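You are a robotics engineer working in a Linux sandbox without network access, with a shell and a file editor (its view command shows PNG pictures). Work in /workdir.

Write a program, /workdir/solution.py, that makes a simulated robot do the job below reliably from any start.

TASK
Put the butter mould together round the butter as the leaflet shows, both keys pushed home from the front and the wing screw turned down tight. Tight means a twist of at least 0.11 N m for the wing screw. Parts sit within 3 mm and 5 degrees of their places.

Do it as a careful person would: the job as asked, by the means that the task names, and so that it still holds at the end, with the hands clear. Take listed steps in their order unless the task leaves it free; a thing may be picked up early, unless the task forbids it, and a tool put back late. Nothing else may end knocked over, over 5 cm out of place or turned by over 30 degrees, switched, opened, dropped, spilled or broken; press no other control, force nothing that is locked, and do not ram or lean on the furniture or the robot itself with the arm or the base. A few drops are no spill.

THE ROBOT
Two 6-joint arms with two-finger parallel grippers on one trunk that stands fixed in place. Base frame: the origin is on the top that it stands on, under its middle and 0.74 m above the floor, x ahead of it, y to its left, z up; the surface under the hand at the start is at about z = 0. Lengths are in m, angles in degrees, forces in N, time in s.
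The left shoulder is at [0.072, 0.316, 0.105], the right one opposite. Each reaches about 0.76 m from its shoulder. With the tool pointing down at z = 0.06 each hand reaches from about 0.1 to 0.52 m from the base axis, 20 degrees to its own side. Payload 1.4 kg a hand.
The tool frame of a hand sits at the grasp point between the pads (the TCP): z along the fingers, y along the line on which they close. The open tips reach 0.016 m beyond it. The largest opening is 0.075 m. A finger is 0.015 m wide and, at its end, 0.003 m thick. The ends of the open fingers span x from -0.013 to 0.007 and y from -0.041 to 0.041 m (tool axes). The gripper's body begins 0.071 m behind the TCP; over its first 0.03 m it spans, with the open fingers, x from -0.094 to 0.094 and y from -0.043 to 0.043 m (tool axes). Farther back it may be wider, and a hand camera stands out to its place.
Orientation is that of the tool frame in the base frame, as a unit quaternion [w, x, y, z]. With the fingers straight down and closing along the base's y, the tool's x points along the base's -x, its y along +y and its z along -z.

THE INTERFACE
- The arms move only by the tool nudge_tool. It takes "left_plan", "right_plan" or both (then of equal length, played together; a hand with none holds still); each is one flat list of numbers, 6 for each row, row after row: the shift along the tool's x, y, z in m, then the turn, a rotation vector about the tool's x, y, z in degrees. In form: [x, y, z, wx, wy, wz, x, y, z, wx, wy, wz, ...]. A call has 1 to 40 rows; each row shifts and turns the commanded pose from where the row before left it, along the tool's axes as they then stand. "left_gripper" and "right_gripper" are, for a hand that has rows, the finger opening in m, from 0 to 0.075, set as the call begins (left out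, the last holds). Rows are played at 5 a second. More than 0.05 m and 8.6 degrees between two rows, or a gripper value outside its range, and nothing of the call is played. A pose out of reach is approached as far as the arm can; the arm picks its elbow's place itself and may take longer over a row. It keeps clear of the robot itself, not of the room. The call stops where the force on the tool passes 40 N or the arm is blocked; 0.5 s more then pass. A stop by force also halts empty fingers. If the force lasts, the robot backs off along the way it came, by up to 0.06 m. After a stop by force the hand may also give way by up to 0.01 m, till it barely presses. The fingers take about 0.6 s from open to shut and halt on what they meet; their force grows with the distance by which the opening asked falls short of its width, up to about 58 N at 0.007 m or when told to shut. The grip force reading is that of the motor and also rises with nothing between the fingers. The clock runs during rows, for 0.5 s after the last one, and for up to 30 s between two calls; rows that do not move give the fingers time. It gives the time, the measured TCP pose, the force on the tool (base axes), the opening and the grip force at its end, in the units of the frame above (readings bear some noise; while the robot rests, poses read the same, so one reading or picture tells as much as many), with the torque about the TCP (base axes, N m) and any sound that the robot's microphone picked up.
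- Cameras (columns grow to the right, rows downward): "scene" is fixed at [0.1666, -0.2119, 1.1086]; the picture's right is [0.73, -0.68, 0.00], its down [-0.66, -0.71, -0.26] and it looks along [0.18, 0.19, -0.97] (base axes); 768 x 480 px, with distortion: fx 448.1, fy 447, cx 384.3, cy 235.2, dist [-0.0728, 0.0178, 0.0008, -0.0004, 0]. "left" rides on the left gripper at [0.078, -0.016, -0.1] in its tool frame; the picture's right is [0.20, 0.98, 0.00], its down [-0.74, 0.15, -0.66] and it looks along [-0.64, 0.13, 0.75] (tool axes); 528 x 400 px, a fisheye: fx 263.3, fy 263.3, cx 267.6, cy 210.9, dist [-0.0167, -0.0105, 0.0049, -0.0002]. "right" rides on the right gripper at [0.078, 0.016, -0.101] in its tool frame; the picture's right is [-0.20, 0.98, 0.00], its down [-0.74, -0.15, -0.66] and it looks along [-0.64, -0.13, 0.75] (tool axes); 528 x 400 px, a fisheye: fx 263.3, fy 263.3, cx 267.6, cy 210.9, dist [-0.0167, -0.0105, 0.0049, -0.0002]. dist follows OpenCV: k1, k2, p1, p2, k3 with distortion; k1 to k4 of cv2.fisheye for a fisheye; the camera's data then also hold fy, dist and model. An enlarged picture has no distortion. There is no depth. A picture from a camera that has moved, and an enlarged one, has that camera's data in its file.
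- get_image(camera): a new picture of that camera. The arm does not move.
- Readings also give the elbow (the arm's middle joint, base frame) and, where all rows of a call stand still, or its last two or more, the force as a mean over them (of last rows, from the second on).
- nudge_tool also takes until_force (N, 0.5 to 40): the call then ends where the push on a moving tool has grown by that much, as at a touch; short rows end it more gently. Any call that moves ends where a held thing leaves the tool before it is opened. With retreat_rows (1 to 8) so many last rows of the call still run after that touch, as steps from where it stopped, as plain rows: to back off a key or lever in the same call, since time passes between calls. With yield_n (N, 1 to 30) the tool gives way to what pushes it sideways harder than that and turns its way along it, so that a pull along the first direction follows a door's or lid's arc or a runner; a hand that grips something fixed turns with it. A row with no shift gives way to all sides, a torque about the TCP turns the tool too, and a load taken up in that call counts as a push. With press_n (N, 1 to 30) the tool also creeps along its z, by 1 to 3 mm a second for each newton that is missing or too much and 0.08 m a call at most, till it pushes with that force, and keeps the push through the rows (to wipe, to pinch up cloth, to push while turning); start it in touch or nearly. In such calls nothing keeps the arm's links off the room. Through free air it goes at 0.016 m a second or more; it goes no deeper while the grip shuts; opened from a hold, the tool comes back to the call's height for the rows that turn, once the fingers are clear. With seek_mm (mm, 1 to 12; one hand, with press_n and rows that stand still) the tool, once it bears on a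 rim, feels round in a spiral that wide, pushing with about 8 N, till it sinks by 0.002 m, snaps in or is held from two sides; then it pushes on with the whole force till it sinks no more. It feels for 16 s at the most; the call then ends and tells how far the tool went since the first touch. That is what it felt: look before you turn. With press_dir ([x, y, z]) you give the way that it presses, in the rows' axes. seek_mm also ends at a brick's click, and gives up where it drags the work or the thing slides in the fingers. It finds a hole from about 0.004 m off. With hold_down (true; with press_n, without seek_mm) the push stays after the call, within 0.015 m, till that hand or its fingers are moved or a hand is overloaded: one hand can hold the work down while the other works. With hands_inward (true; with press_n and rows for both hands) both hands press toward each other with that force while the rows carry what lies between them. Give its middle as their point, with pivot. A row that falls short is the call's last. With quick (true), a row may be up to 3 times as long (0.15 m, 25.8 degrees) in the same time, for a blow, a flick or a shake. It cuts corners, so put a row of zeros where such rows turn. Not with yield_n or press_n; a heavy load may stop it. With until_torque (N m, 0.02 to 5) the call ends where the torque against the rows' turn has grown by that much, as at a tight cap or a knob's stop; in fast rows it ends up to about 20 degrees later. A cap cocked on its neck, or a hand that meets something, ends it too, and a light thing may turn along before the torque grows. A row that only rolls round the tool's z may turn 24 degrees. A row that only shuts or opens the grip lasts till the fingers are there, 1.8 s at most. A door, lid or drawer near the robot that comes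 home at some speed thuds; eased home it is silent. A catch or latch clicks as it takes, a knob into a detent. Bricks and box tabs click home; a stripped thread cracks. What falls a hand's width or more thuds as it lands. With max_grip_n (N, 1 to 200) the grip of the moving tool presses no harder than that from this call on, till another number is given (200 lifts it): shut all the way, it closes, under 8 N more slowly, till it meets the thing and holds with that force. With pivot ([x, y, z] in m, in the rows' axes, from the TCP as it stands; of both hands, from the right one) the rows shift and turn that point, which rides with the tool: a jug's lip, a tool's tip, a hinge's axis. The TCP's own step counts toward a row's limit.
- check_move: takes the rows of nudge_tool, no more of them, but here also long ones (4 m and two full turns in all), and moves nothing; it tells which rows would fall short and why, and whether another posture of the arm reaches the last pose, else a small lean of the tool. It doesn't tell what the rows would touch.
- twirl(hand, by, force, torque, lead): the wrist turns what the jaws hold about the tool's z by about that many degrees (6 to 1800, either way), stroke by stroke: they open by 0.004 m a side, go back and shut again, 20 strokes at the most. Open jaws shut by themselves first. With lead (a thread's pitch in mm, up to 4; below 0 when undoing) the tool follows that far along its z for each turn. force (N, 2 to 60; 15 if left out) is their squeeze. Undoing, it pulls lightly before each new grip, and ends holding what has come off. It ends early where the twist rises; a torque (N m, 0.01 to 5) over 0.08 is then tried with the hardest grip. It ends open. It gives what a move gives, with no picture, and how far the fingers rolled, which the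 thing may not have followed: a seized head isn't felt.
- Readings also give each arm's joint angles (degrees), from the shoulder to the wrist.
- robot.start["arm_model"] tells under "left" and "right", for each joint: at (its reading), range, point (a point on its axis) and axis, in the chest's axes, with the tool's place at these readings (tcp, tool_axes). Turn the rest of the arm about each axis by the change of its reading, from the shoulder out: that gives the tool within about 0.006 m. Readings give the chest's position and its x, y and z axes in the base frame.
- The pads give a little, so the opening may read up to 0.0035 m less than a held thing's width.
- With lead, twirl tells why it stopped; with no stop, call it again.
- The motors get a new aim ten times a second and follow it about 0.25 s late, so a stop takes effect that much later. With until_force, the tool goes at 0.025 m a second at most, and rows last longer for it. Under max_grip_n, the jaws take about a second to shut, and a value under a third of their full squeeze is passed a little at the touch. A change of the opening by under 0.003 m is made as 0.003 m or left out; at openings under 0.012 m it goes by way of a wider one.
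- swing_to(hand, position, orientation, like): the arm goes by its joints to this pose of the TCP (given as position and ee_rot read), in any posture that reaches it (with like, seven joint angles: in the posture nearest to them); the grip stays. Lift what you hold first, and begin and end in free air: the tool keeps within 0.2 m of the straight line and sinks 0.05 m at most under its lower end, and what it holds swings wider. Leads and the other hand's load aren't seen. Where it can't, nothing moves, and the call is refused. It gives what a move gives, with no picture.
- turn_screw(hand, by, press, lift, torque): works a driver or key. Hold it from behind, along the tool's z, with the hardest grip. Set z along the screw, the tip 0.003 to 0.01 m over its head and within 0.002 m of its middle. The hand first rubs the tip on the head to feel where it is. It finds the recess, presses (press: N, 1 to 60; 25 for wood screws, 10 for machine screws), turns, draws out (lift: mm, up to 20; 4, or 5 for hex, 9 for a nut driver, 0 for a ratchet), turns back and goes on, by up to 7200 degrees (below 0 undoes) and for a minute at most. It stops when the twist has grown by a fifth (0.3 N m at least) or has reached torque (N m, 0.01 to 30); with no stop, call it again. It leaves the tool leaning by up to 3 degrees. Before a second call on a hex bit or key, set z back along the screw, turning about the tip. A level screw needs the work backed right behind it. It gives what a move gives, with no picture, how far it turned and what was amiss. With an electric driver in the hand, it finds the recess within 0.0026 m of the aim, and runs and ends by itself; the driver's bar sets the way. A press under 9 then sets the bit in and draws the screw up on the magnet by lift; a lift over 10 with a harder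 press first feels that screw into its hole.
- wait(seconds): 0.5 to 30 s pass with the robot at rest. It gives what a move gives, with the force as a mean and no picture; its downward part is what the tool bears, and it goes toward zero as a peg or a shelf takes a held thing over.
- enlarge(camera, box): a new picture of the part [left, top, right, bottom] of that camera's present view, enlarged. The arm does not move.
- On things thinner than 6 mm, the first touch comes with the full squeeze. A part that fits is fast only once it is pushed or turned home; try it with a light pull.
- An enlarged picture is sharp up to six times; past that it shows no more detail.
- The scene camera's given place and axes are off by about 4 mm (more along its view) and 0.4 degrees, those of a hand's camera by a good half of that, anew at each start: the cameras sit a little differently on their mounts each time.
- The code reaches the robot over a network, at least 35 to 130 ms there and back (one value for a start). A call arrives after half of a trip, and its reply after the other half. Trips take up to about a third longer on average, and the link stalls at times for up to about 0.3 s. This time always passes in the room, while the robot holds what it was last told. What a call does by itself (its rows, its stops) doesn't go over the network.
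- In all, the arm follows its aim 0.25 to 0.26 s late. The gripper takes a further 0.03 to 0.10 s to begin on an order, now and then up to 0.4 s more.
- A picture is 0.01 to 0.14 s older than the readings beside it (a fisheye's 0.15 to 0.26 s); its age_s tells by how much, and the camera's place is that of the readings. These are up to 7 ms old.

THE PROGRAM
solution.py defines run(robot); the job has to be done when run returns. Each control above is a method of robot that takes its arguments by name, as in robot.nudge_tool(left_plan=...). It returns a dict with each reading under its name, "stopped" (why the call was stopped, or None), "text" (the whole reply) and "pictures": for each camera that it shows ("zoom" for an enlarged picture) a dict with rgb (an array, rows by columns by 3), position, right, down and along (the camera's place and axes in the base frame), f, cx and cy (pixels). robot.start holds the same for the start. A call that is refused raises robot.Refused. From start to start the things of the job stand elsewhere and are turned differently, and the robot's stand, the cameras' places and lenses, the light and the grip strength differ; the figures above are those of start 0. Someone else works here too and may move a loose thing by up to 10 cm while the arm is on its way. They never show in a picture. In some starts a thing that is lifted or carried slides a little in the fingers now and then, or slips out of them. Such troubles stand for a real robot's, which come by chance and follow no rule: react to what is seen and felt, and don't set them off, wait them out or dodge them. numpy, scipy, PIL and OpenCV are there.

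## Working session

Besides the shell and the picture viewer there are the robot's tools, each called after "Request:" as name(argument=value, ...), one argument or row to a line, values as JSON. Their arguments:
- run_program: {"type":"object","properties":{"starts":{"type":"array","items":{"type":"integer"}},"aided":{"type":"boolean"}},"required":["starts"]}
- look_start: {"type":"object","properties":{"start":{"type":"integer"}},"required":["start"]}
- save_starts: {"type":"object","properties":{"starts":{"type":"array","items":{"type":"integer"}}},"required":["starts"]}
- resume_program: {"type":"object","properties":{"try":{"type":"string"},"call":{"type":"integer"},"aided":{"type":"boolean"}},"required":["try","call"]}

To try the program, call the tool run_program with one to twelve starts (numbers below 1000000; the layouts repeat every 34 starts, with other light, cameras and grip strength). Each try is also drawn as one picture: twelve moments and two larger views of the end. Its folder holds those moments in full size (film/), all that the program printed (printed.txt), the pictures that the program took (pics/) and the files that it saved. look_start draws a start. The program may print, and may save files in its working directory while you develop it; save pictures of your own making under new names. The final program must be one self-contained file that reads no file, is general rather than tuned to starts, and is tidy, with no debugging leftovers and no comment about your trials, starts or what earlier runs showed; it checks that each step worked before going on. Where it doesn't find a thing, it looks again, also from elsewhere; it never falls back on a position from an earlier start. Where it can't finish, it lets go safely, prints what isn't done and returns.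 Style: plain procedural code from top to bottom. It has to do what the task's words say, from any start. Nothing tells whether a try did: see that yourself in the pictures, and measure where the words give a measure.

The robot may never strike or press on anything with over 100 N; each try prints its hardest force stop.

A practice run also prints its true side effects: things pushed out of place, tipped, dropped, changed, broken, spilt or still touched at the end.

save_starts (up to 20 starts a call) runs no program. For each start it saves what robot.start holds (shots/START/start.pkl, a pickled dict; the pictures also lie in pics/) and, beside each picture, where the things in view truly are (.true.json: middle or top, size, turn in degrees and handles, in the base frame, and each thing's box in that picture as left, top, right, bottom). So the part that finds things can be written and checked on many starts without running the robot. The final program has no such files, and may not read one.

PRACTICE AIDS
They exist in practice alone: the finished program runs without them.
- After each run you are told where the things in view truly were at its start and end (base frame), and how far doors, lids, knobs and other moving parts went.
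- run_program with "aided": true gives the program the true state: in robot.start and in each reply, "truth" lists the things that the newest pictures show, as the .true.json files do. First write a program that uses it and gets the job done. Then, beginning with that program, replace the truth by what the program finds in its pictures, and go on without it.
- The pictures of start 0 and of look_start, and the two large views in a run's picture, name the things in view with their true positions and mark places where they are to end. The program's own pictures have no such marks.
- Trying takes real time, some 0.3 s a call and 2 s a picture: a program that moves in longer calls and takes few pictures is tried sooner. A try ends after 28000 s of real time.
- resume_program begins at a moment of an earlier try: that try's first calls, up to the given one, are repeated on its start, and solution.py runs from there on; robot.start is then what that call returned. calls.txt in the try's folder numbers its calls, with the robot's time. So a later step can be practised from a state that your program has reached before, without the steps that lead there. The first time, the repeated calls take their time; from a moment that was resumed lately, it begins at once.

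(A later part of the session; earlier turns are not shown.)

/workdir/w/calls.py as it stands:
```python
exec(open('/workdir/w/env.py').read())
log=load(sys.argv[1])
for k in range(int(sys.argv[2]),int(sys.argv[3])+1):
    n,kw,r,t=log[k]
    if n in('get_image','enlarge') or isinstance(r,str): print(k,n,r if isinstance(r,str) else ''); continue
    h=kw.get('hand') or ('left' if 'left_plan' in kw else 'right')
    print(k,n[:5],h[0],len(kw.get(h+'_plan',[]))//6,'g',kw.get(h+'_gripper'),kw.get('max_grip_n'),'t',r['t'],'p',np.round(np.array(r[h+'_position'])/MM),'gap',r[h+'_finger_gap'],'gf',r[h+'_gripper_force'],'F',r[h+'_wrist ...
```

```bash
cd /workdir; sed -n 1,135p s/i_plan.py | cut -c1-240
```

```text
# ---------------------------------------------------------------- choosing hands, grips and spots on the table

def joint_room(hand, stations):
    """The least room that the joints have at the stations (first axis) of each way of the tool."""
    return room(hand, joints_for(hand, np.array(stations))).min(0)


def merits(hand, stations, balls, walls, least=2.5 * DEG):
    """How good each way of the tool is at its stations; below zero where it cannot be used."""
    spare = joint_room(hand, stations)
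    merit, usable = np.full(spare.shape, -1.0), spare > least
    if usable.any():
        q = joints_for(hand, np.array(stations)[:, usable])
        clear = clearance(hand, q, balls, np.concatenate([walls, PARKED_WALLS[OTHER[hand]]])).min(0)
        merit[usable] = np.where(clear > 2.5 * MM, 1 + np.minimum(clear / (8 * MM), 1) + np.minimum(spare[usable] / (8 * DEG), 1), -1)
        for tried in ARMS[hand]['tried']:
            merit[usable] *= np.where(np.abs(q[0] - tried).max(-1) < 12 * DEG, 0.6, 1)
    return merit


def way_out(T):
    """The way in which open fingers leave what they are round: straight up, or back along themselves if they close aslant."""
    return np.where(np.abs(T[..., 2:3, 1]) < 0.22, UP, -T[..., :3, 2])


def taking_stations(T):
    away = way_out(T)
    return [T, shift(*np.moveaxis(away * np.where(away[..., 2:] == 1, 0.02, 0.05), -1, 0)) @ T]


def placing_stations(mould, task, grips):
    return [mould @ (shift(*way) @ task['places'][:, None] @ grips) for way in (max(task['let_go'][1], 0) * UP, task['near'])]


def releasing_balls(hand, kind):
    return np.vstack([gripper_balls(hand, PARTS[kind]['width'] + extra) for extra in (0, 0.007)])


def taking_merits(hand, part, pose, scene=None, spare=None):
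    kind, walls = spare or PARTS[part['kind']], obstacles((scene or standing(part)) + [dict(kind=part['kind'], pose=pose)])
    return merits(hand, taking_stations(pose @ kind['grips']), gripper_balls(hand, kind['opening']), walls)


def spare_grips(part):
    return SPARE_GRIPS[part['kind']] if 'on' in part or part['pose'][2, 2] < 0.99 else ()


def takeable(part, pose, scene=None, spares=()):
    """The merit of the best grip on the part at this pose; below zero where no hand can take it."""
    return max(taking_merits(hand, part, pose, scene, spare).max() for hand in SIDE for spare in (None, *spares))


def placing_merits(hand, part, base, task, grips):
    """For each way round that the part may lie in its place, and each grip, how well the hand can put it there."""
    return merits(hand, placing_stations(base['pose'], task, grips), releasing_balls(hand, part['kind']), obstacles(standing(part)), 1.5 * DEG)


def onward_merits(part, base, task):
    """For each hand and grip, how well it can put the part in its place."""
    kind = PARTS[part['kind']]
    return np.where(kind['final'], [placing_merits(hand, part, base, task, kind['grips']).max(0) for hand in SIDE], -1)


def chart_of(things):
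    return distance(obstacles(things)[len(FIXTURES):], CELLS + 3 * MM * UP)


def free_chart(things):
    """How far each spot of the table is from these things, the robot and the table's edge."""
    return np.minimum(distance(obstacles(things), CELLS + 3 * MM * UP), TABLE['inland'] - 0.02)


def free_spots(part, keep_out, attitude=None):
    """Poses where the part can be set down for a while, and how welcome each is; butter stays on its slab or the pattern block if it can."""
    x, y, yaw = grid(np.arange(0.16, 0.55, 0.025), np.arange(-0.45, 0.5, 0.025), np.arange(0, 360, 30) * DEG)
    rest = resting(part['kind'], attitude if attitude is not None else LYING_SCREW if part['kind'] == 'screw' else UPRIGHT)
    half = apply(rest, SHAPES[part['kind']]['corners']).max(0)[:2]
    points = apply(flat(x, y, yaw), np.c_[np.transpose(grid(np.linspace(-1, 1, 7), (-1, 0, 1))) * half, np.zeros(21)])
    free = on_map(free_chart(standing(part) + keep_out), points).min(1)
    poses, welcome = (flat(x, y, yaw) @ rest)[free > 0.03], 6 * free[free > 0.03]
    if part['kind'] == 'butter':
        along, yaw = grid((-0.03, 0, 0.03), np.arange(0, 180, 15) * DEG)
        clean = [slab['pose'] @ flat(along, 0, yaw) @ shift(z=0.005) for slab in of_kind('slab')]
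        clean += [block['pose'] @ flat(0, 0, yaw[:12]) @ shift(z=0.012) for block in of_kind('pattern') if 'on' in block]
        poses = np.concatenate([shift(z=-0.005) @ poses] + clean)
        welcome = np.r_[welcome - 5, np.zeros(len(poses) - len(welcome))]
    return poses, welcome


def choose_grip(part, onward):
    """The hand and the grip with which the part can go straight to its place, or None."""
    kind = PARTS[part['kind']]
    take = np.array([taking_merits(hand, part, part['pose']) for hand in SIDE])
    worth = np.where(np.minimum(take, onward) > 0, take / 2 + onward - kind['awkward'], -9)
    hand, grip = np.unravel_index(worth.argmax(), worth.shape)
    return (list(SIDE)[hand], kind['grips'][grip]) if worth.max() > -9 else None


def spot_for_load(hand):
    """A free spot where the hand can set its load down with the grip it has, and how far above it the fingers have to stay."""
    part = ARMS[hand]['load']
    for rise in (0, 0.006, 0.012, 0.024):
        for attitude in (None, *FALLEN[part['kind']]):
            poses, welcome = free_spots(part, [], attitude)
            stations = taking_stations(shift(z=rise) @ poses @ inv(ARMS[hand]['held']))
            merit = merits(hand, stations, gripper_balls(hand, ARMS[hand]['gap'] + 0.007), obstacles(standing()))
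            if merit.max(initial=-1) > 0:
                return poses[np.where(merit > 0, merit + welcome - norm(poses[:, :2, 3] - tool(hand)[:2, 3]), -99).argmax()], rise
    raise Trouble(f"there is no free spot for the {part['kind']}")


def choose_relay(part, onward, keep_out=()):
    """A hand, a grip and a free spot from which the part gets to its place in one more move, else in two."""
    kind = PARTS[part['kind']]
    poses, welcome = free_spots(part, list(keep_out))
    take = np.array([taking_merits(hand, part, part['pose']) for hand in SIDE])
    spare = np.minimum(np.stack([joint_room(hand, taking_stations(poses[:, None] @ kind['grips'])) for hand in SIDE], 1) / (8 * DEG), 1.3)
    first, last = np.where(take > 0, spare, -1).max((1, 2)), np.where(onward > 0, spare, -1).max((1, 2))
    between = np.minimum(spare, np.minimum(spare, (last + np.minimum(welcome, 0))[:, None, None]).max(0, initial=-1)).max((1, 2))
    worth = np.minimum(first, np.maximum(last, 0.2 * between)) + welcome - 0.5 * norm(poses[:, :2, 3] - part['pose'][:2, 3])
    moved = np.abs(poses - part['pose']).max((1, 2)) > 0.02
    options, direct = [], 0
    for k in [k for k in np.argsort(-worth) if first[k] > 0.4 and moved[k] and max(last[k], between[k]) > 0.4][:600]:
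        there = np.array([taking_merits(hand, part, poses[k]) for hand in SIDE])
        both = np.where(np.minimum(take, there) > 0, np.minimum(take, there) - kind['awkward'], -9)
        hand, grip = np.unravel_index(both.argmax(), both.shape)
        if both.max() > -9:
            options.append((worth[k] + both.max() + 2 * np.where(onward > 0, there, 0).max(), list(SIDE)[hand], kind['grips'][grip], poses[k]))
            direct += np.minimum(onward, there).max() > 0
        if direct > 20:
            break
    if not options:
        raise Trouble(f"no hand can take the {part['kind']} to a free spot")
```

```bash
cd /workdir; cat w/show2.py; python3 w/show2.py 044_start57:766 044_start57:773 044_start57:781 044_start57:791 044_start57:800 044_start57:785; python3 w/calls.py 044_start57 765 778
```

```text
exec(open('/workdir/w/env.py').read())
ims=[]; lab=[]; last=None
for a in sys.argv[1:]:
    run,c=a.split(':'); both=c.endswith('b'); c=c.rstrip('b')
    if run!=last: replay(run); last=run
    x=shown(int(c),both); ims+=x; lab+=[a]*len(x)
sheet(ims,'/workdir/w/a.png',min(len(ims),3 if len(ims) in(3,5,6,9) else 2 if len(ims)<5 else 4),None if len(ims)<5 else 396,lab)
765 get_image 
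766 enlarge 
767 nudge l 4 g None None t 1013.2 p [ 229. -110.  171.] gap 0.0483 gf 53.3 F [1.6, -6.2, 2.9] 
768 nudge l 4 g None None t 1014.6 p [ 229. -109.  170.] gap 0.0483 gf 53.0 F [2.0, -5.1, 4.1] 
769 nudge l 2 g None None t 1015.5 p [ 229. -109.  170.] gap 0.0483 gf 53.0 F [-1.7, 8.0, -4.8] 
770 nudge l 2 g None None t 1016.5 p [ 231. -108.  170.] gap 0.0483 gf 54.7 F [0.3, -4.5, 4.3] 
771 nudge l 2 g None None t 1017.5 p [ 228. -107.  168.] gap 0.0483 gf 53.4 F [2.1, -3.9, 0.5] 
772 get_image 
773 enlarge 
774 nudge l 21 g None None t 1022.6 p [ 232. -110.  165.] gap 0.0483 gf 54.4 F [-4.9, 6.9, -4.9] 
775 nudge l 1 g 0.058 200 t 1023.4 p [ 231. -110.  166.] gap 0.0585 gf 0.0 F [-4.7, 4.5, -4.5] 
776 nudge l 4 g None None t 1024.8 p [ 232. -109.  186.] gap 0.0585 gf 0.1 F [-1.1, 1.2, -3.2] 
777 nudge l 3 g None None t 1026.1 p [ 232. -111.  224.] gap 0.0585 gf 0.0 F [5.9, -8.1, 7.1] 
778 get_image 
```

View /workdir/w/a.png

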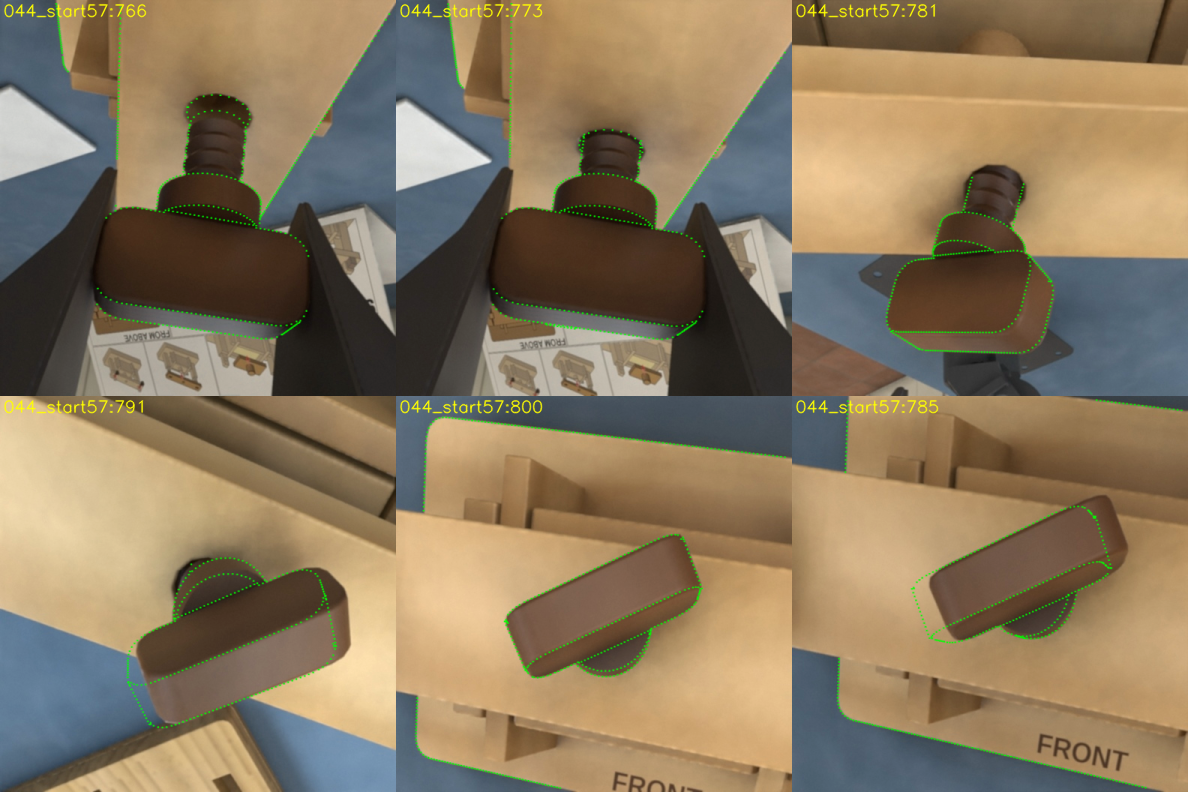

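```bash
cd /workdir; cat s/e_clear.py | sed -n 60,167p | cut -c1-260
```

```text
    points = points[::len(points) // 70 + 1]
    return np.c_[apply(held, points), np.zeros(len(points))]


def arm_walls(hand, q):
    """An arm as an obstacle for the other one."""
    frames = links(hand, q)
    boxes = ((1, rect(90, 90), 0, 310), (2, rect(400, 90, at=(160, 0)), -30, 105), (6, rect(205, 130, at=(5, 0)), -200, 16))
    return np.array([walls_of(prism(*box)) @ inv(frames[k]) for k, *box in boxes])


def arm_balls(frames, balls):
    """The middles and radii of these balls of the tool and of those of the arm."""
    points = np.concatenate([apply(frames[6], balls[:, :3])] + [apply(frames[k], b[:, :3]) for k, b in ARM_BALLS.items()], -2)
    return points, np.concatenate([balls[:, 3]] + [b[:, 3] for b in ARM_BALLS.values()])


def gap_between(points, radii, others, their_radii):
    return (norm(points[..., None, :] - others) - radii[:, None] - their_radii).min((-1, -2))


def clearance(hand, q, balls, walls, floor=0.0):
    """For each posture, how far the arm and these balls of its tool keep from the obstacles and from this height."""
    frames = links(hand, q)
    points, radii = arm_balls(frames, balls)
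    spare = np.minimum(distance(walls, points), points[..., 2] - floor) - radii
    upper_arm = apply(inv(frames[1]), points[..., :len(balls), :])
    upper_arm[..., 2] -= np.clip(upper_arm[..., 2], 0, 0.264)
    return np.minimum(spare.min(-1), (norm(upper_arm) - balls[:, 3]).min(-1) - 0.052)


# ---------------------------------------------------------------- grips, and where the parts belong

def grips_at(points, tilts, yaws=(0, 180), leans=(0,)):
    """Poses of the tool in a part's frame: from above, turned, tilted about the closing line (plus: camera up), leaning sideways."""
    i, tilt, yaw, lean = grid(np.arange(len(points)), *(np.array(angles) * DEG for angles in (tilts, yaws, leans)))
    at = np.array(points)[i] * MM
    return turn('z', yaw) @ shift(at[:, 0], 0, at[:, 1]) @ turn('x', lean) @ turn('y', -tilt) @ turn('x', np.pi)


def part_type(width, opening, force, *ranked):
    """Grips come with a cost; those that cost 1 or more lean or lie off the middle, and only serve to bring a part within better reach."""
    grips, costs = np.concatenate([grips for _, grips in ranked]), np.concatenate([np.full(len(grips), cost) for cost, grips in ranked])
    awkward = costs + 0.8 * np.arccos(np.clip(-grips[:, 2, 2], -1, 1))
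    return dict(width=width * MM, opening=opening * MM, force=force, grips=grips, final=costs < 1, awkward=awkward)


TILTS, FEW_TILTS = (0, 8, -8, 16, -16, 25, -25, 35, -35), (0, -18, -35)
PARTS = {
    'pattern': part_type(52, 75, 200, (0, grips_at([(0, 18)], TILTS)), (0.35, grips_at([(35, 20)], (15, 17))), (1, grips_at([(0, 20)], FEW_TILTS, leans=(5, -5)))),
    'butter': part_type(50, 72, 5, (0, grips_at([(0, 23)], TILTS)), (0.15, grips_at([(0, 28)], TILTS)), (0.3, grips_at([(9, 32), (13, 31)], (0, -3))),
                        (1, grips_at([(0, 28)], FEW_TILTS, leans=(7, -7)))),
    'side': part_type(10, 28, 200, (0, grips_at([(68, 56)], TILTS)), (0.9, grips_at([(0, 68), (12, 68)], TILTS))),
    'end': part_type(10, 28, 200, (0, grips_at([(0, 51)], TILTS)), (0.1, grips_at([(10, 51)], TILTS)), (0.5, grips_at([(0, 58), (10, 58)], TILTS))),
    'press': part_type(25.8, 46, 200, (0, grips_at([(0, 29)], TILTS, range(0, 360, 45))), (0.3, grips_at([(0, 33)], TILTS, range(0, 360, 45)))),
    'bar': part_type(54, 75, 200, (0, grips_at([(0, 18)], TILTS)), (1, grips_at([(0, 22)], FEW_TILTS, leans=(7, -7))),
                     (1, grips_at([(45, 18), (-45, 18)], FEW_TILTS)), (1.3, grips_at([(80, 18), (-80, 18)], FEW_TILTS))),
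    'key': part_type(14, 36, 200, (0, shift(y=-0.025) @ grips_at([(0, 19.5)], (-27, -33, -38), (-90,))), (0, shift(y=-0.018) @ grips_at([(0, 19)], (0, 15, -15, -30), (90, -90))),
                     (1, shift(y=-0.018) @ grips_at([(0, 22)], FEW_TILTS, (90, -90), (12, -12)))),
    'screw': part_type(50, 72, 200, (0, grips_at([(0, 36)], TILTS, (90, -90))),
                       (0, shift(z=0.042) @ grips_at([(0, 0)], (72, -72, 82, -82, 93, -93, 105, -105), (90, -90)) @ shift(z=-0.01))),
}


def grips_round(width, across, xs, ys, zs):
    """Grips from all sides, shallow and deep, round each of these points of a part; they close along one of its axes."""
    x, y, z, roll, flip, depth = grid(xs, ys, zs, np.arange(0, 360, 15) * DEG, (0, np.pi), (3.5, 10))
    axis = dict(x=turn('z', np.pi / 2), y=np.eye(4), z=turn('x', np.pi / 2))[across]
    grips = shift(x * MM, y * MM, z * MM) @ axis @ turn('y', roll) @ turn('z', flip) @ shift(z=(depth - 16) * MM)
    return dict(width=width * MM, opening=min(width + 20, 75) * MM, force=200, grips=grips, awkward=0.5 * (depth < 5))


SPARE_GRIPS = {  # for a part that has fallen; the other hand then takes it over
    'pattern': (grips_round(52, 'y', (-36, 36), [0], [6]), grips_round(12, 'z', (-38, 38), (-16, 16), [6])),
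    'butter': (),
    'side': (grips_round(64, 'z', (-35, 0, 35), [0], [32]), grips_round(10, 'y', (-67, -35, 35, 67), [0], (9, 30, 55))),
    'end': (grips_round(56, 'z', (-45, -17, 17, 45), [0], [28]), grips_round(10, 'y', (-45, 0, 45), [0], (9, 46))),
    'press': (grips_round(52, 'y', (-35, 35), [0], [5]), grips_round(10, 'z', (-38, 38), (-16, 16), [5])),
    'bar': (grips_round(54, 'y', (-60, 60), [0], [8]), grips_round(16, 'z', (-60, 60), (-17, 17), [8])),
    'key': (grips_round(6.9, 'x', [0], (9, 14), [4.5]), grips_round(9, 'z', [0], (9, 14), [4.5])),
    'screw': (grips_round(15.2, 'x', [0], [0], [9]), grips_round(15.2, 'y', [0], [0], [9])),
}


def step(name, kind, place, hover, near, let_go, within, beside=0, bear=0):
    """A part's place on the base, with two stations on the way there and the least and most height at which it is let go (mm).

    Within tells for these two heights how far off the part may be seen if it has not caught on the way. A part that hides its
    place is aimed from beside it; one that slides in level bears down on its way."""
    turns = {'key': [0], 'screw': range(0, 360, 30)}.get(kind, [0, 180])
    return dict(name=name, kind=kind, places=flat(place[0] * MM, place[1] * MM, (place[3] + np.array(turns)) * DEG) @ shift(z=place[2] * MM),
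                hover=np.array(hover) * MM, near=np.array(near) * MM, let_go=np.array(let_go) * MM, within=np.array(within) * MM,
                beside=beside * MM, bear=bear * MM)


STEPS = (
    step('pattern block', 'pattern', (0, 0, 31.9, 0), (0, 0, 30), (0, 0, 10.5), (-1, 0), (3.2, 3.2)),
    step('butter', 'butter', (0, 0, 43.9, 0), (0, 0, 25), (0, 0, 4), (-1.5, -1.5), (3, 3)),
    step('back side', 'side', (0, 32.03, 23.3, 0), (0, 10, 66), (0, 0, 12), (1, 4.5), (4.8, 6.5)),
    step('front side', 'side', (0, -32.03, 23.3, 0), (0, -10, 66), (0, 0, 12), (1, 4.5), (4.8, 6.5)),
    step('first end board', 'end', (55.05, 0, 31.9, 90), (0, 0, 72), (0, 0, 59), (3, 16), (8, 21)),
    step('second end board', 'end', (-55.05, 0, 31.9, 90), (0, 0, 72), (0, 0, 59), (3, 16), (8, 21)),
    step('pressing block', 'press', (0, 0, 75.9, 0), (0, 0, 32), (0, 0, 16), (0, 3), (4, 7)),
    step('bridge bar', 'bar', (0, 0, 115.9, 0), (0, 0, 62), (0, 0, 47), (-1, 2), (5, 7), beside=45),
    step('first key', 'key', (100, -0.45, 131.9, 0), (0, -56, 18), (0, -45, 3), (-7, -7), (2.5, 2.5), bear=4),
    step('second key', 'key', (-100, -0.45, 131.9, 0), (0, -56, 18), (0, -45, 3), (-7, -7), (2.5, 2.5), bear=4),
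    step('wing screw', 'screw', (0, 0, 122.5, 0), (0, 0, 28), (0, 0, 13.5), (-2, -2), (5.5, 5.5)),
)
```

```bash
cd /workdir; for r in runs/044_start{36,42,44,48,49,50,54,56} runs/036_start*; do echo "== $r"; awk '/insert wing screw/,/STEP tighten/' $r/trace.txt | grep -v again | tail -6 | sed 's/shift \[[^]]*\]//' | cut -c1-130; done 2>/dev/null | grep -v "STEP tighten" | head -100; grep -n "'screw'" s/b_shapes.py | cut -c1-400
```

```text
== runs/044_start36
1043   look l bar m0.81/271 w0.73  | load m0.80/418 off [ 0.6 -0.1 11.9] [-0.4  0.1 -0.3]
1046   look l bar m0.78/262 w0.73  | load m0.79/417 off [ 0.1 -0.  13.9] [0.3 0.1 0. ]
1048   feed [-0.1  0.6 -1.5]
1050   look l bar m0.79/248 w0.76  | load m0.79/398 off [-0.   1.5 -0.2] [ 2.  -0.1  0. ]
1056   look l screw m0.77/367 w0.75  at (-1.0,-0.3,121.7,144.6)
== runs/044_start42
 872   look l bar m0.80/319 w0.72  | load m0.79/423 off [-0.1  1.3 13.2] [0.2 0.1 0. ]
 875   look l bar m0.81/317 w0.71  | load m0.79/422 off [ 0.1  0.  12.8] [ 0.  -0.1  0. ]
 877   feed [ 0.3  0.4 -1.7]
 879   look l bar m0.75/320 w0.68  | load m0.78/394 off [ 0.2  0.9 -0.3] [ 1.5 -0.2  0. ]
 885   look l screw m0.72/370 w0.72  at (-0.1,0.1,121.4,-125.0)
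== runs/044_start44
 918   look l bar m0.83/214 w0.83  | load m0.76/423 off [-0.6 -0.5 27.8] [0.1 0.2 0.1]
 922   look l bar m0.86/196 w0.86  | load m0.76/416 off [-0.5  0.2 13.9] [ 0.   0.1 -0.1]
 924   feed [ 0.4 -0.2 -2.1]
 926   look l bar m0.86/167 w0.80  | load m0.75/380 off [-0.1 -0.3 -0.3] [ 0.1  0.2 -0.2]
 932   look l screw m0.66/387 w0.68  at (0.3,1.7,120.1,177.0)
== runs/044_start48
 681   look l bar m0.85/352 w0.72  | load m0.83/428 off [-0.5  0.7 13.2] [-0.1  0.1  0.1]
 684   look l bar m0.87/352 w0.73  | load m0.83/426 off [-0.  0. 14.] [-0.  -0.1  0.1]
 686   feed [-0.5 -0.2 -3.1]
 688   look l bar m0.85/349 w0.73  | load m0.83/404 off [0.4 0.1 0.9] [-0.6 -0.1  0.2]
 694   look l screw m0.78/370 w0.79  at (-0.3,-0.1,122.0,-154.9)
== runs/044_start49
 745   look l bar m0.85/368 w0.73  | load m0.72/428 off [ 0.3  0.4 13.4] [ 0.2 -0.   0. ]
 748   wriggle True
 748   feed [1.1 0.2 1.4]
 750   look l bar m0.77/364 w0.68  | load m0.72/388 off [-0.  -1.7 -0.6] [-3.2 -0.1 -0.4]
 756   look l screw m0.71/391 w0.65  at (-0.7,0.8,120.8,54.9)
== runs/044_start50
 707   look l bar m0.80/331 w0.60  | load m0.74/435 off [-0.   0.5 14.1] [-0.4  0.  -0.1]
 710   look l bar m0.80/332 w0.60  | load m0.73/433 off [ 0.4 -0.1 13.8] [ 0.1 -0.1  0. ]
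 712   feed [ 0.1 -0.2 -3.1]
 714   look l bar m0.80/333 w0.61  | load m0.73/400 off [-0.  -0.   1.3] [0.4 0.3 0.3]
 720   look l screw m0.77/387 w0.70  at (0.2,-0.1,122.5,-64.6)
== runs/044_start54
 743   look l bar m0.87/345 w0.72  | load m0.81/429 off [-0.8 -0.1 13.3] [ 0.1 -0.2  0.2]
 747   wriggle True
 747   feed [ 0.7  0.2 -2.1]
 749   look l bar m0.85/350 w0.65  | load m0.81/395 off [ 0.3  1.1 -0.1] [ 1.3 -0.2 -0.1]
 755   look l screw m0.80/373 w0.75  at (-0.5,0.3,121.9,24.9)
== runs/044_start56
1050   look l bar m0.83/415 w0.69  | load m0.68/420 off [ 2.3  0.2 13.1] [ 0.1 -0.1  0.2]
1053   wriggle True
1053   feed [ 0.8  0.2 -0.8]
1055   look l bar m0.89/290 w0.62  | load m0.74/346 off [ 0.2 -0.8 -0.1] [-0.  -0.4  0.4]
1061   look l screw m0.62/409 w0.69  at (0.0,0.3,122.1,-75.2)
== runs/036_start10
== runs/036_start11
 648   look l bar m0.82/322 w0.72  | load m0.80/427 off [-0.6 -0.5 14.4] [0. 0. 0.]
 651   look l bar m0.81/318 w0.71  | load m0.80/427 off [ 0.4 -0.3 12.9] [-0.5  0.   0.1]
 653   feed [-0.5  0.5 -2.1]
 655   look l bar m0.79/335 w0.66  | load m0.81/392 off [ 0.1  0.6 -0.1] [ 1.2 -0.3  0.2]
 661   look l screw m0.79/375 w0.80  at (0.5,0.0,121.7,-94.3)
== runs/036_start12
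 646   look l bar m0.85/363 w0.72  | load m0.75/413 off [-0.4 -0.3 26. ] [-0.  -0.2 -0.3]
 650   look l bar m0.80/366 w0.69  | load m0.75/417 off [-0.3 -0.2 12.8] [-0.1 -0.2  0.1]
 652   feed [-0.2 -0.1 -3.9]
 654   look l bar m0.74/362 w0.67  | load m0.75/385 off [-0.5  0.2  2.5] [0.8 0.3 0.3]
 660   look l screw m0.74/389 w0.74  at (0.4,0.7,121.9,55.3)
== runs/036_start14
 759   look l bar m0.87/351 w0.66  | load m0.81/430 off [ 0.4  0.7 12.8] [-0.2 -0.2  0.1]
 762   look l bar m0.86/354 w0.70  | load m0.82/429 off [ 0.1 -0.2 13.6] [-0.2  0.2  0.1]
 764   feed [ 0.3 -0.6 -1.7]
 766   look l bar m0.83/347 w0.69  | load m0.82/394 off [ 0.4  1.3 -0.2] [ 1.5 -0.1 -0.2]
 772   look l screw m0.79/365 w0.76  at (-0.6,-0.2,122.3,-155.3)
== runs/036_start15
== runs/036_start16
== runs/036_start17
 636   look l bar m0.80/357 w0.71  | load m0.81/423 off [-0.8  0.1 12.6] [ 0.2  0.1 -0.1]
 639   look l bar m0.80/351 w0.72  | load m0.80/422 off [ 0.1 -0.1 13.3] [ 0.1 -0.  -0.1]
 641   feed [ 0.7  0.4 -2.1]
 643   look l bar m0.66/355 w0.64  | load m0.83/382 off [-0.2  0.2 -1. ] [-0.3 -0.1  0.2]
 649   look l screw m0.78/382 w0.77  at (-0.9,0.8,121.7,-123.7)
== runs/036_start18
 797   look l bar m0.78/390 w0.73  | load m0.72/374 off [-0.   0.2 12.2] [0.2 0.5 0.5]
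 800   look l bar m0.80/382 w0.72  | load m0.71/379 off [-0.1 -0.2 13.3] [-0.2  0.1 -0. ]
 802   feed [-0.2 -0.2 -0.8]
 804   look l bar m0.80/418 w0.72  | load m0.76/170 off [-0.1  0.4 -0.9] [0.1 0.2 0.3]
 810   look l screw m0.68/413 w0.64  at (1.8,0.0,122.1,14.1)
== runs/036_start21
 705   look l bar m0.78/332 w0.66  | load m0.73/420 off [-0.8  0.4 13.4] [-0.1 -0.4  0. ]
 708   look l bar m0.78/327 w0.64  | load m0.73/418 off [ 0.2 -0.1 15. ] [ 0.   0.2 -0.1]
 710   feed [-0.8  0.5 -1.5]
 712   look l bar m0.78/327 w0.65  | load m0.74/384 off [-0.4  1.8 -0.3] [1.5 0.2 0.2]
 718   look l screw m0.71/392 w0.73  at (1.1,0.0,121.5,-59.3)
== runs/036_start22
== runs/036_start7
1031   look l bar m0.84/387 w0.70  | load m0.75/411 off [-0.4 -0.4 14.2] [-0.  -0.  -0.1]
1036   wriggle True
1036   feed [-1.8  1.3  0.4]
1038   look l bar m0.76/392 w0.66  | load m0.76/383 off [-0.1  2.3  1.8] [ 0.9 -0.1 -0.1]
1044   look l screw m0.61/391 w0.63  at (-2.1,0.4,121.3,83.9)
== runs/036_start8
1192   look l bar m0.86/316 w0.74  | load m0.63/428 off [ 0.1  0.4 13.8] [-0.2  0.2 -0.1]
1195   look l bar m0.86/316 w0.76  | load m0.63/430 off [-0.  -0.1 13.4] [-0.2 -0.1  0.2]
1197   feed [ 0.3  0.7 -2.6]
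1199   look l bar m0.84/324 w0.74  | load m0.63/400 off [ 0.4 -0.1  1.1] [ 1.2 -0.2 -0.2]
1205   look l screw m0.80/383 w0.80  at (-0.1,-0.4,122.3,-124.5)
147:    'screw': shape('walnut', [prism(rect(50, 24, 7.2, (0, 42)), -7, 7, 'y', bevel=1.6), prism(disc(13), 21.7, 30), prism(disc(7.6), 0, 21.7)], MM),
```

```bash
cd /workdir; awk '/STEP back side$/,0' runs/044_start52/trace.txt | cut -c1-150 | head -120
```

```text
 261 STEP back side
 261 pick left side (306.5,520.8,5.0,-87.9) grip [68.  0. 56.] tilt 0 lean 0  up [0. 0. 1.]
 265   look l side m0.80/414 w0.79 shift [ 2.  -1.5 -2.4]
 268   look l side m0.73/431 w0.74 shift [ 0.2  0.3 -0.4]
 271   look l side m0.74/436 w0.75 shift [ 0.6 -0.  -0.5]
 274   look l side m0.73/431 w0.72 shift [0.6 1.2 1.1]
 277   look l side m0.76/431 w0.76 shift [ 1.  -1.1 -1.2]
 279   gap 9.0
 281 STOPPED stopped in row 4 (left hand): the held thing left the tool; the commanded pose is now the measured one
 282 TROUBLE play the left arm stopped: stopped in row 4 (left hand): the held thing left the tool; the commanded pose is now the measured one
 282 STEP recover+
 285 inspect side
 289   look l side m0.84/398 w0.82 shift [  7.4   9.5 -11.4]
 289 found_at_home True
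 289 STEP back side+
 289 pick left side (309.3,507.2,12.4,-88.0) grip [68.  0. 56.] tilt 0 lean 0  up [ 0.1  -0.01  1.  ]
 293   look l side m0.76/423 w0.79 shift [ 1.4  0.9 -2.4]
 296   look l side m0.72/447 w0.78 shift [0.4 0.8 0.2]
 298   gap 9.2
 302   look l | load m0.77/88 slip [-1.  -0.9 -4. ] [ 0.  -1.3  0. ]
 302 insert back side
 306   look l base m0.79/607 w0.73 shift [ 4.4  0.8 -1.8] | load m0.84/85 off [-17.    0.7 170.5] [13.1 18.2 -0.1]
 310   look l base m0.76/1023 w0.69 shift [ 2.8  1.2 -1.1] | load m0.73/92 off [ -1.7 -10.2  61.3] [0.1 0.1 0. ]
 313   look l base m0.77/996 w0.71 shift [ 0.3  0.2 -0.2] | load m0.75/90 off [ 0.2 -9.1 64.5] [-0.  -0.3 -0.1]
 317   look l base m0.69/799 w0.65 shift [ 0.9 -1.8  0.1] | load m0.77/87 off [ 0.2 -1.6 10.9] [-0.4 -0.5  0.2]
 320   look l base m0.74/721 w0.74 shift [ 0.2  0.5 -0.1] | load m0.71/86 off [ 0.7  0.9 11.8] [ 0.  -0.1  0.1]
 323   look l base m0.73/740 w0.71 shift [ 0.5 -0.2  0.1] | load m0.76/84 off [-1.1  0.  11.1] [-0.3 -0.  -0.1]
 326   look l base m0.73/742 w0.72 shift [ 0.7 -0.3 -0.4] | load m0.71/83 off [ 0.2  0.3 11.9] [-0.1 -0.1  0.1]
 328   feed [ 0.7  0.7 -3.1]
 330   look l base m0.71/766 w0.70 shift [ 0.1 -0.1 -0.1] | load m0.76/70 off [-0.1 -0.1  5.1] [-0.   0.8  0.1]
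 334   look l | load m0.72/84 slip [-1.8 -0.7 -6.3] [ 0.2 -1.8  0.1]
 337   look l base m0.77/1009 w0.70 shift [0.9 1.3 0.3] | load m0.71/83 off [-0.6 -9.3 66. ] [ 0.4 -0.  -0.1]
 341   look l base m0.72/786 w0.71 shift [ 0.5 -0.8  0. ] | load m0.77/84 off [-0.6 -1.2 11.4] [-0.3  0.   0.2]
 344   look l base m0.72/776 w0.71 shift [ 0.9 -0.3  0.2] | load m0.73/86 off [-0.5 -0.4 11. ] [ 0.1 -0.3  0.2]
 347   look l base m0.73/726 w0.73 shift [0.5 0.3 0.2] | load m0.72/86 off [ 0.7  1.4 11.8] [ 0.  -0.3 -0.3]
 350   look l base m0.72/791 w0.70 shift [ 0.5 -0.5  0.2] | load m0.72/85 off [-0.6 -0.1 11.1] [-0.1  0.1  0.1]
 353   look l base m0.72/792 w0.71 shift [ 0.6 -0.2 -0.1] | load m0.71/85 off [-0.5 -0.5 11.6] [ 0.1 -0.1 -0. ]
 355   feed [ 0.4  0.2 -2.4]
 357   look l base m0.71/800 w0.70 shift [-0.1  0.4 -0.2] | load m0.73/74 off [-0.5  0.1  4.2] [ 0.   0.7 -0.1]
 362   look l side m0.76/249 w0.70 shift [ 1.6  0.7 -2. ] at (-1.6,31.9,25.1,179.9)
 362 STEP front side
 362 pick left side (352.1,521.7,5.0,-88.5) grip [68.  0. 56.] tilt 0 lean 0  up [0. 0. 1.]
 366   look l side m0.79/412 w0.84 shift [ 1.1  4.4 -2.1]
 369   look l side m0.70/433 w0.79 shift [0.6 0.1 0. ]
 372   look l side m0.72/432 w0.80 shift [ 0.6  0.4 -0.3]
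 375   look l side m0.72/431 w0.79 shift [ 0.7 -0.  -0.2]
 377   gap 9.0
 381   look l | load m0.83/127 slip [-0.6 -0.3 -0.6] [-0.1 -0.7  0. ]
 381 insert front side
 385   look l base m0.72/995 w0.65 shift [ 2.3  1.2 -1.5] | load m0.85/124 off [ -6.   22.8 152.1] [13.   5.5 -0.9]
 389   look l base m0.72/815 w0.71 shift [ 2.3  0.4 -2.4] | load m0.77/130 off [-0.4 10.8 61.1] [-0.4 -0.2 -0. ]
 392   look l base m0.72/818 w0.70 shift [ 0.7  0.1 -0.2] | load m0.74/129 off [-0.4  9.9 64.1] [-0.3 -0.2 -0.1]
 396   look l base m0.74/775 w0.73 shift [-0.5  0.6  0.7] | load m0.83/134 off [-0.5 -0.4 14.2] [ 0.2  0.4 -0.1]
 399   look l base m0.74/765 w0.73 shift [0.2 0.1 0.3] | load m0.82/135 off [ 0.3 -0.1 12. ] [ 0.2 -0.1 -0.1]
 401   feed [ 1.  -0.1 -3.1]
 403   look l base m0.72/758 w0.72 shift [1.1 0.1 0.1] | load m0.81/132 off [-0.3 -0.5  4.7] [ 0.   0.4 -0.1]
 408   look l side m0.82/216 w0.70 shift [ 0.9 -0.  -0.7] at (0.2,-32.3,23.3,-179.8)
 408 STEP first end board
 408 pick left end (232.2,518.8,5.0,-88.3) grip [ 0.  0. 51.] tilt -8 lean 0  up [0. 0. 1.]
 412   look l end m0.81/341 w0.81 shift [ 1.5  4.3 -2.9]
 415   look l end m0.76/382 w0.78 shift [-0.5  0.8 -0.4]
 418   look l end m0.77/381 w0.79 shift [ 1.  -0.1 -0.1]
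 421   look l end m0.78/381 w0.79 shift [1.  0.4 0.1]
 423   gap 9.0
 427   look l | load m0.73/275 slip [ 0.1 -0.3 -0.5] [-0.3 -0.3  0.1]
 427 insert first end board
 431   look l base m0.73/992 w0.69 shift [ 0.5 -2.6 -2.4] | load m0.74/274 off [ -6.3 -10.8 136.8] [-8.9  5.2 -0.5]
 435   look l base m0.70/1425 w0.68 shift [-0.9  0.7 -2. ] | load m0.70/276 off [-0.6  0.1 67. ] [-0.2 -0.2  0. ]
 438   look l base m0.69/1374 w0.68 shift [0.4 0.5 0.4] | load m0.72/276 off [-1.4  2.5 70.6] [ 0.5 -0.2  0.1]
 442   look l base m0.69/1431 w0.67 shift [0.2 0.3 0.1] | load m0.72/276 off [-0.7 -0.8 60.1] [-0.2  0.4 -0. ]
 445   look l base m0.70/1456 w0.68 shift [-0.2  0.   0. ] | load m0.73/279 off [ 2.  -0.9 58.9] [-0.1 -0.5  0. ]
 448   look l base m0.70/1449 w0.68 shift [ 0.1  0.2 -0.1] | load m0.72/276 off [ 0.8  1.1 57.1] [ 0.2 -0.3  0.2]
 451   look l base m0.71/1460 w0.69 shift [-0.3  0.   0.2] | load m0.71/278 off [ 1.2  0.1 58.3] [ 0.3 -0.3  0.1]
 454   look l base m0.70/1423 w0.67 shift [0.1 0.4 0.3] | load m0.74/277 off [-2.   0.5 61.9] [-0.5  0.8 -0.2]
 457   look l base m0.69/1480 w0.67 shift [-0.   0.1  0.3] | load m0.70/277 off [ 0.7 -0.2 57.5] [ 0.2 -0.4 -0.1]
 463   feed [-0.2 -0.2 -2.1]
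 465   look l base m0.69/1393 w0.67 shift [ 0.8  0.8 -0.6] | load m0.78/220 off [-1.3  0.8 14.8] [-0.1  0.7  0.2]
 470   look l end m0.86/253 w0.73 shift [ 0.5 -0.7  0.5] at (54.2,-0.0,31.8,90.3)
 470 STEP second end board
 470 pick left end (271.6,518.7,5.0,-88.2) grip [ 0.  0. 51.] tilt -8 lean 0  up [0. 0. 1.]
 474   look l end m0.74/343 w0.81 shift [ 0.1  3.9 -2.4]
 477   look l end m0.71/386 w0.83 shift [0.1 0.3 0.4]
 480   look l end m0.71/383 w0.82 shift [ 0.8  0.1 -0. ]
 482   gap 9.0
 486   look l | load m0.70/265 slip [  0.   -0.1 -12.1] [-0.2  2.8  0. ]
 486 insert second end board
 490   look l base m0.72/1505 w0.71 shift [-0.2 -1.1 -0.4] | load m0.74/267 off [-12.9 -12.5 139. ] [-12.   11.5  -0.2]
 494   look l base m0.76/1602 w0.72 shift [-0.9 -1.7 -0.9] | load m0.74/269 off [-0.7 -0.7 70.2] [-0.4 -0.1 -0.1]
 497   look l base m0.75/1588 w0.72 shift [0.1 0.1 0.4] | load m0.74/268 off [-0.1  0.3 71.9] [-0.  -0.1  0.2]
 501   look l base m0.74/1625 w0.74 shift [ 0.   0.3 -0. ] | load m0.76/270 off [ 1.1 -1.2 56.9] [-0.  -0.1  0.1]
 504   look l base m0.74/1598 w0.73 shift [0.4 0.4 0.3] | load m0.73/270 off [-0.5  1.1 57.1] [ 0.3 -0.2 -0.1]
 507   look l base m0.74/1607 w0.73 shift [-0.2  0.3  0.3] | load m0.75/270 off [-0.5 -0.4 58.5] [-0.  0.  0.]
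 510   look l base m0.75/1638 w0.73 shift [0.2 0.8 0.1] | load m0.73/270 off [ 0.5  0.5 59.3] [ 0.2  0.1 -0. ]
 513   look l base m0.75/1645 w0.73 shift [ 0.1  0.4 -0. ] | load m0.75/270 off [ 0.3 -0.7 59. ] [-0.   0.1  0.1]
 516   look l base m0.74/1621 w0.73 shift [ 0.1  0.5 -0.1] | load m0.75/270 off [ 1.1 -0.2 58.9] [ 0.  -0.2 -0.2]
 525   wriggle True
 525   feed [ 0.1 -0.5 -1.4]
 527   look l base m0.70/1676 w0.72 shift [-0.3  0.5  0. ] | load m0.83/228 off [-0.3  1.   6.3] [ 0.6 -0.4  0.2]
 532   look l end m0.78/281 w0.73 shift [-0.6 -0.1 -0.2] at (-56.5,-1.7,32.3,89.8)
 532 STEP pressing block
 532 pick left press (412.5,-114.8,0.0,6.3) grip [ 0.  0. 29.] tilt -35 lean 0  up [0. 0. 1.]
 536   look l press m0.77/464 w0.78 shift [-7.   1.5 -6.1]
 539   look l press m0.78/462 w0.76 shift [-0.4 -0.3  2.2]
 542   look l press m0.78/460 w0.78 shift [0.3 0.3 0.1]
 544   gap 24.6
 548   look l | load m0.76/442 slip [ 0.   0.4 -1.5] [-0.2  0.1  0. ]
 548 insert pressing block
 552   look l base m0.72/1361 w0.61 shift [-2.4 -3.8 -1. ] | load m0.76/446 off [ 3.3  0.9 91.7] [ 0.3  0.2 -0.7]
 556   again l 0.53 w0.50
 558   again l 0.52 w0.48
 560   look l base m0.52/1348 w0.49 shift [-2.   0.1 -1.6] | load m0.69/449 off [-2.1  0.5 25.4] [0.4 0.7 0.3]
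 563   again l 0.55 w0.51
 565   again l 0.58 w0.52
 567   look l base m0.58/1318 w0.51 shift [-0.6 -2.  -2.1] | load m0.71/443 off [ 0.8  0.9 30.6] [-1.2 -1.6 -1.1]
 571   again l 0.58 w0.52
 573   again l 0.59 w0.53
 575   look l base m0.58/1394 w0.53 shift [ 0.8 -0.4 -0.2] | load m0.74/444 off [-0.8  0.2 14.5] [-0.6 -0.9  0.2]
 578   again l 0.58 w0.53
 580   again l 0.59 w0.53
 582   look l base m0.59/1421 w0.53 shift [0.3 0.2 0.7] | load m0.74/444 off [ 0.7  0.6 16.4] [ 0.3 -0.   0.1]
```

```bash
cd /workdir; awk '/STEP back side$/,0' runs/044_start52/trace.txt | cut -c1-150 | sed -n 121,175p | grep -v again; python3 w/show2.py 044_start52:357 044_start52:362 044_start52:527 044_start52:532 044_start52:552 044_start52:560; cat > w/endtruth.py <<'E'
import sys,glob,json
E
ls runs/044_start52/film
```

```text
 589   look l base m0.59/1404 w0.54 shift [ 0.4  0.6 -0.2] | load m0.73/447 off [-0.1 -0.2 16.3] [-0.1 -0.  -0.2]
 591   feed [-0.8  0.1  0.2]
 597   look l base m0.53/1615 w0.46 shift [ 1.2 -0.3  0.3] | load m0.65/323 off [ 0.5 -0.8  1. ] [ 0.2 -0.1 -0.7]
 606   look l press m0.68/271 w0.51 shift [-1.4  4.   4.2] at (0.8,-1.5,74.3,-0.3)
 606 STEP bridge bar
 606 pick right bar (310.0,-350.0,0.0,180.0) grip [ 0.  0. 18.] tilt 0 lean 0  up [0. 0. 1.]
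 612   look r bar m0.93/423 w0.92 shift [ 1.   0.3 -4.1]
 615   look r bar m0.89/418 w0.89 shift [ 0.2 -1.   0.2]
 618   look r bar m0.93/419 w0.90 shift [ 0.5 -0.4  0.5]
 620   gap 53.5
 624   look r | load m0.88/395 slip [ 0.7 -0.   0.5] [-0.   0.1  0.2]
 624 set_down (210.0,-225.0,0.0,-60.0)
 628   look r | load m0.89/384 slip [0.7 0.1 0.5] [-0.1  0.   0.1]
 633 pick left bar (210.0,-225.0,0.0,-60.0) grip [ 0.  0. 18.] tilt -35 lean 0  up [0. 0. 1.]
 639   look l bar m0.95/287 w0.88 shift [-6.7 -4.7 -9.4]
 642   look l bar m0.89/355 w0.67 shift [-0.1 -0.1  0.6]
 644   gap 53.5
 648   look l | load m0.81/372 slip [ 0.2  0.1 -0.5] [ 0.1  0.1 -0.1]
 648 insert bridge bar
 652   look l base m0.72/233 w0.67 shift [2.9 5.  1. ] | load m0.71/382 off [-0.2 42.  61.9] [-0.4  1.  -2.3]
 655   look l base m0.79/222 w0.80 shift [ 0.9  1.1 -1.5] | load m0.72/381 off [-0.2 44.1 59.2] [ 0.2  0.8 -0.4]
 661   look l base m0.67/274 w0.56 shift [ 0.4 -0.9  0.2] | load m0.71/383 off [ 0.6 44.6 46.9] [ 0.4  0.4 -0.6]
 664   look l base m0.67/277 w0.62 shift [ 0.6 -1.1  0.5] | load m0.71/381 off [ 0.1 45.9 46.8] [ 0.4  0.1 -0. ]
 673   wriggle True
 682   wriggle False
 682   feed [-3.2 -1.9 -4. ]
 686   look l | load m0.78/360 slip [-0.6  0.  -0.1] [0.2 4.2 0.1]
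 693   look l base m0.20/60 w0.06 shift [ 3.5 13.8  8.8] | load m0.75/366 off [-15.6  35.8  53.4] [-1.1  5.7 -7.7]
 693 TROUBLE insert the base is not where it was
 693 STEP recover++
 695 found_at_home False
 695 search group
 740   found None 13
 740 TROUBLE refind the base cannot be found
 740 STEP recover+++
 741 found_at_home False
 741 search group
 778   found None 12
 778 TROUBLE refind the base cannot be found
 778 STEP recover++++
 779 found_at_home False
 779 search group
 797   found ('(258.2,397.6,0.0,30.5)', np.float64(0.61)) 6
 797 STEP bridge bar+
 797 set_down (335.0,250.0,0.0,30.0) 0
 803   look l | load m0.85/370 slip [ 2.5 -0.1 -1.6] [-0.  -5.1  0.2]
00_0s.png
01_44s.png
02_83s.png
03_147s.png
04_240s.png
05_306s.png
06_428s.png
07_528s.png
08_725s.png
09_1009s.png
10_1126s.png
11_1311s.png
```

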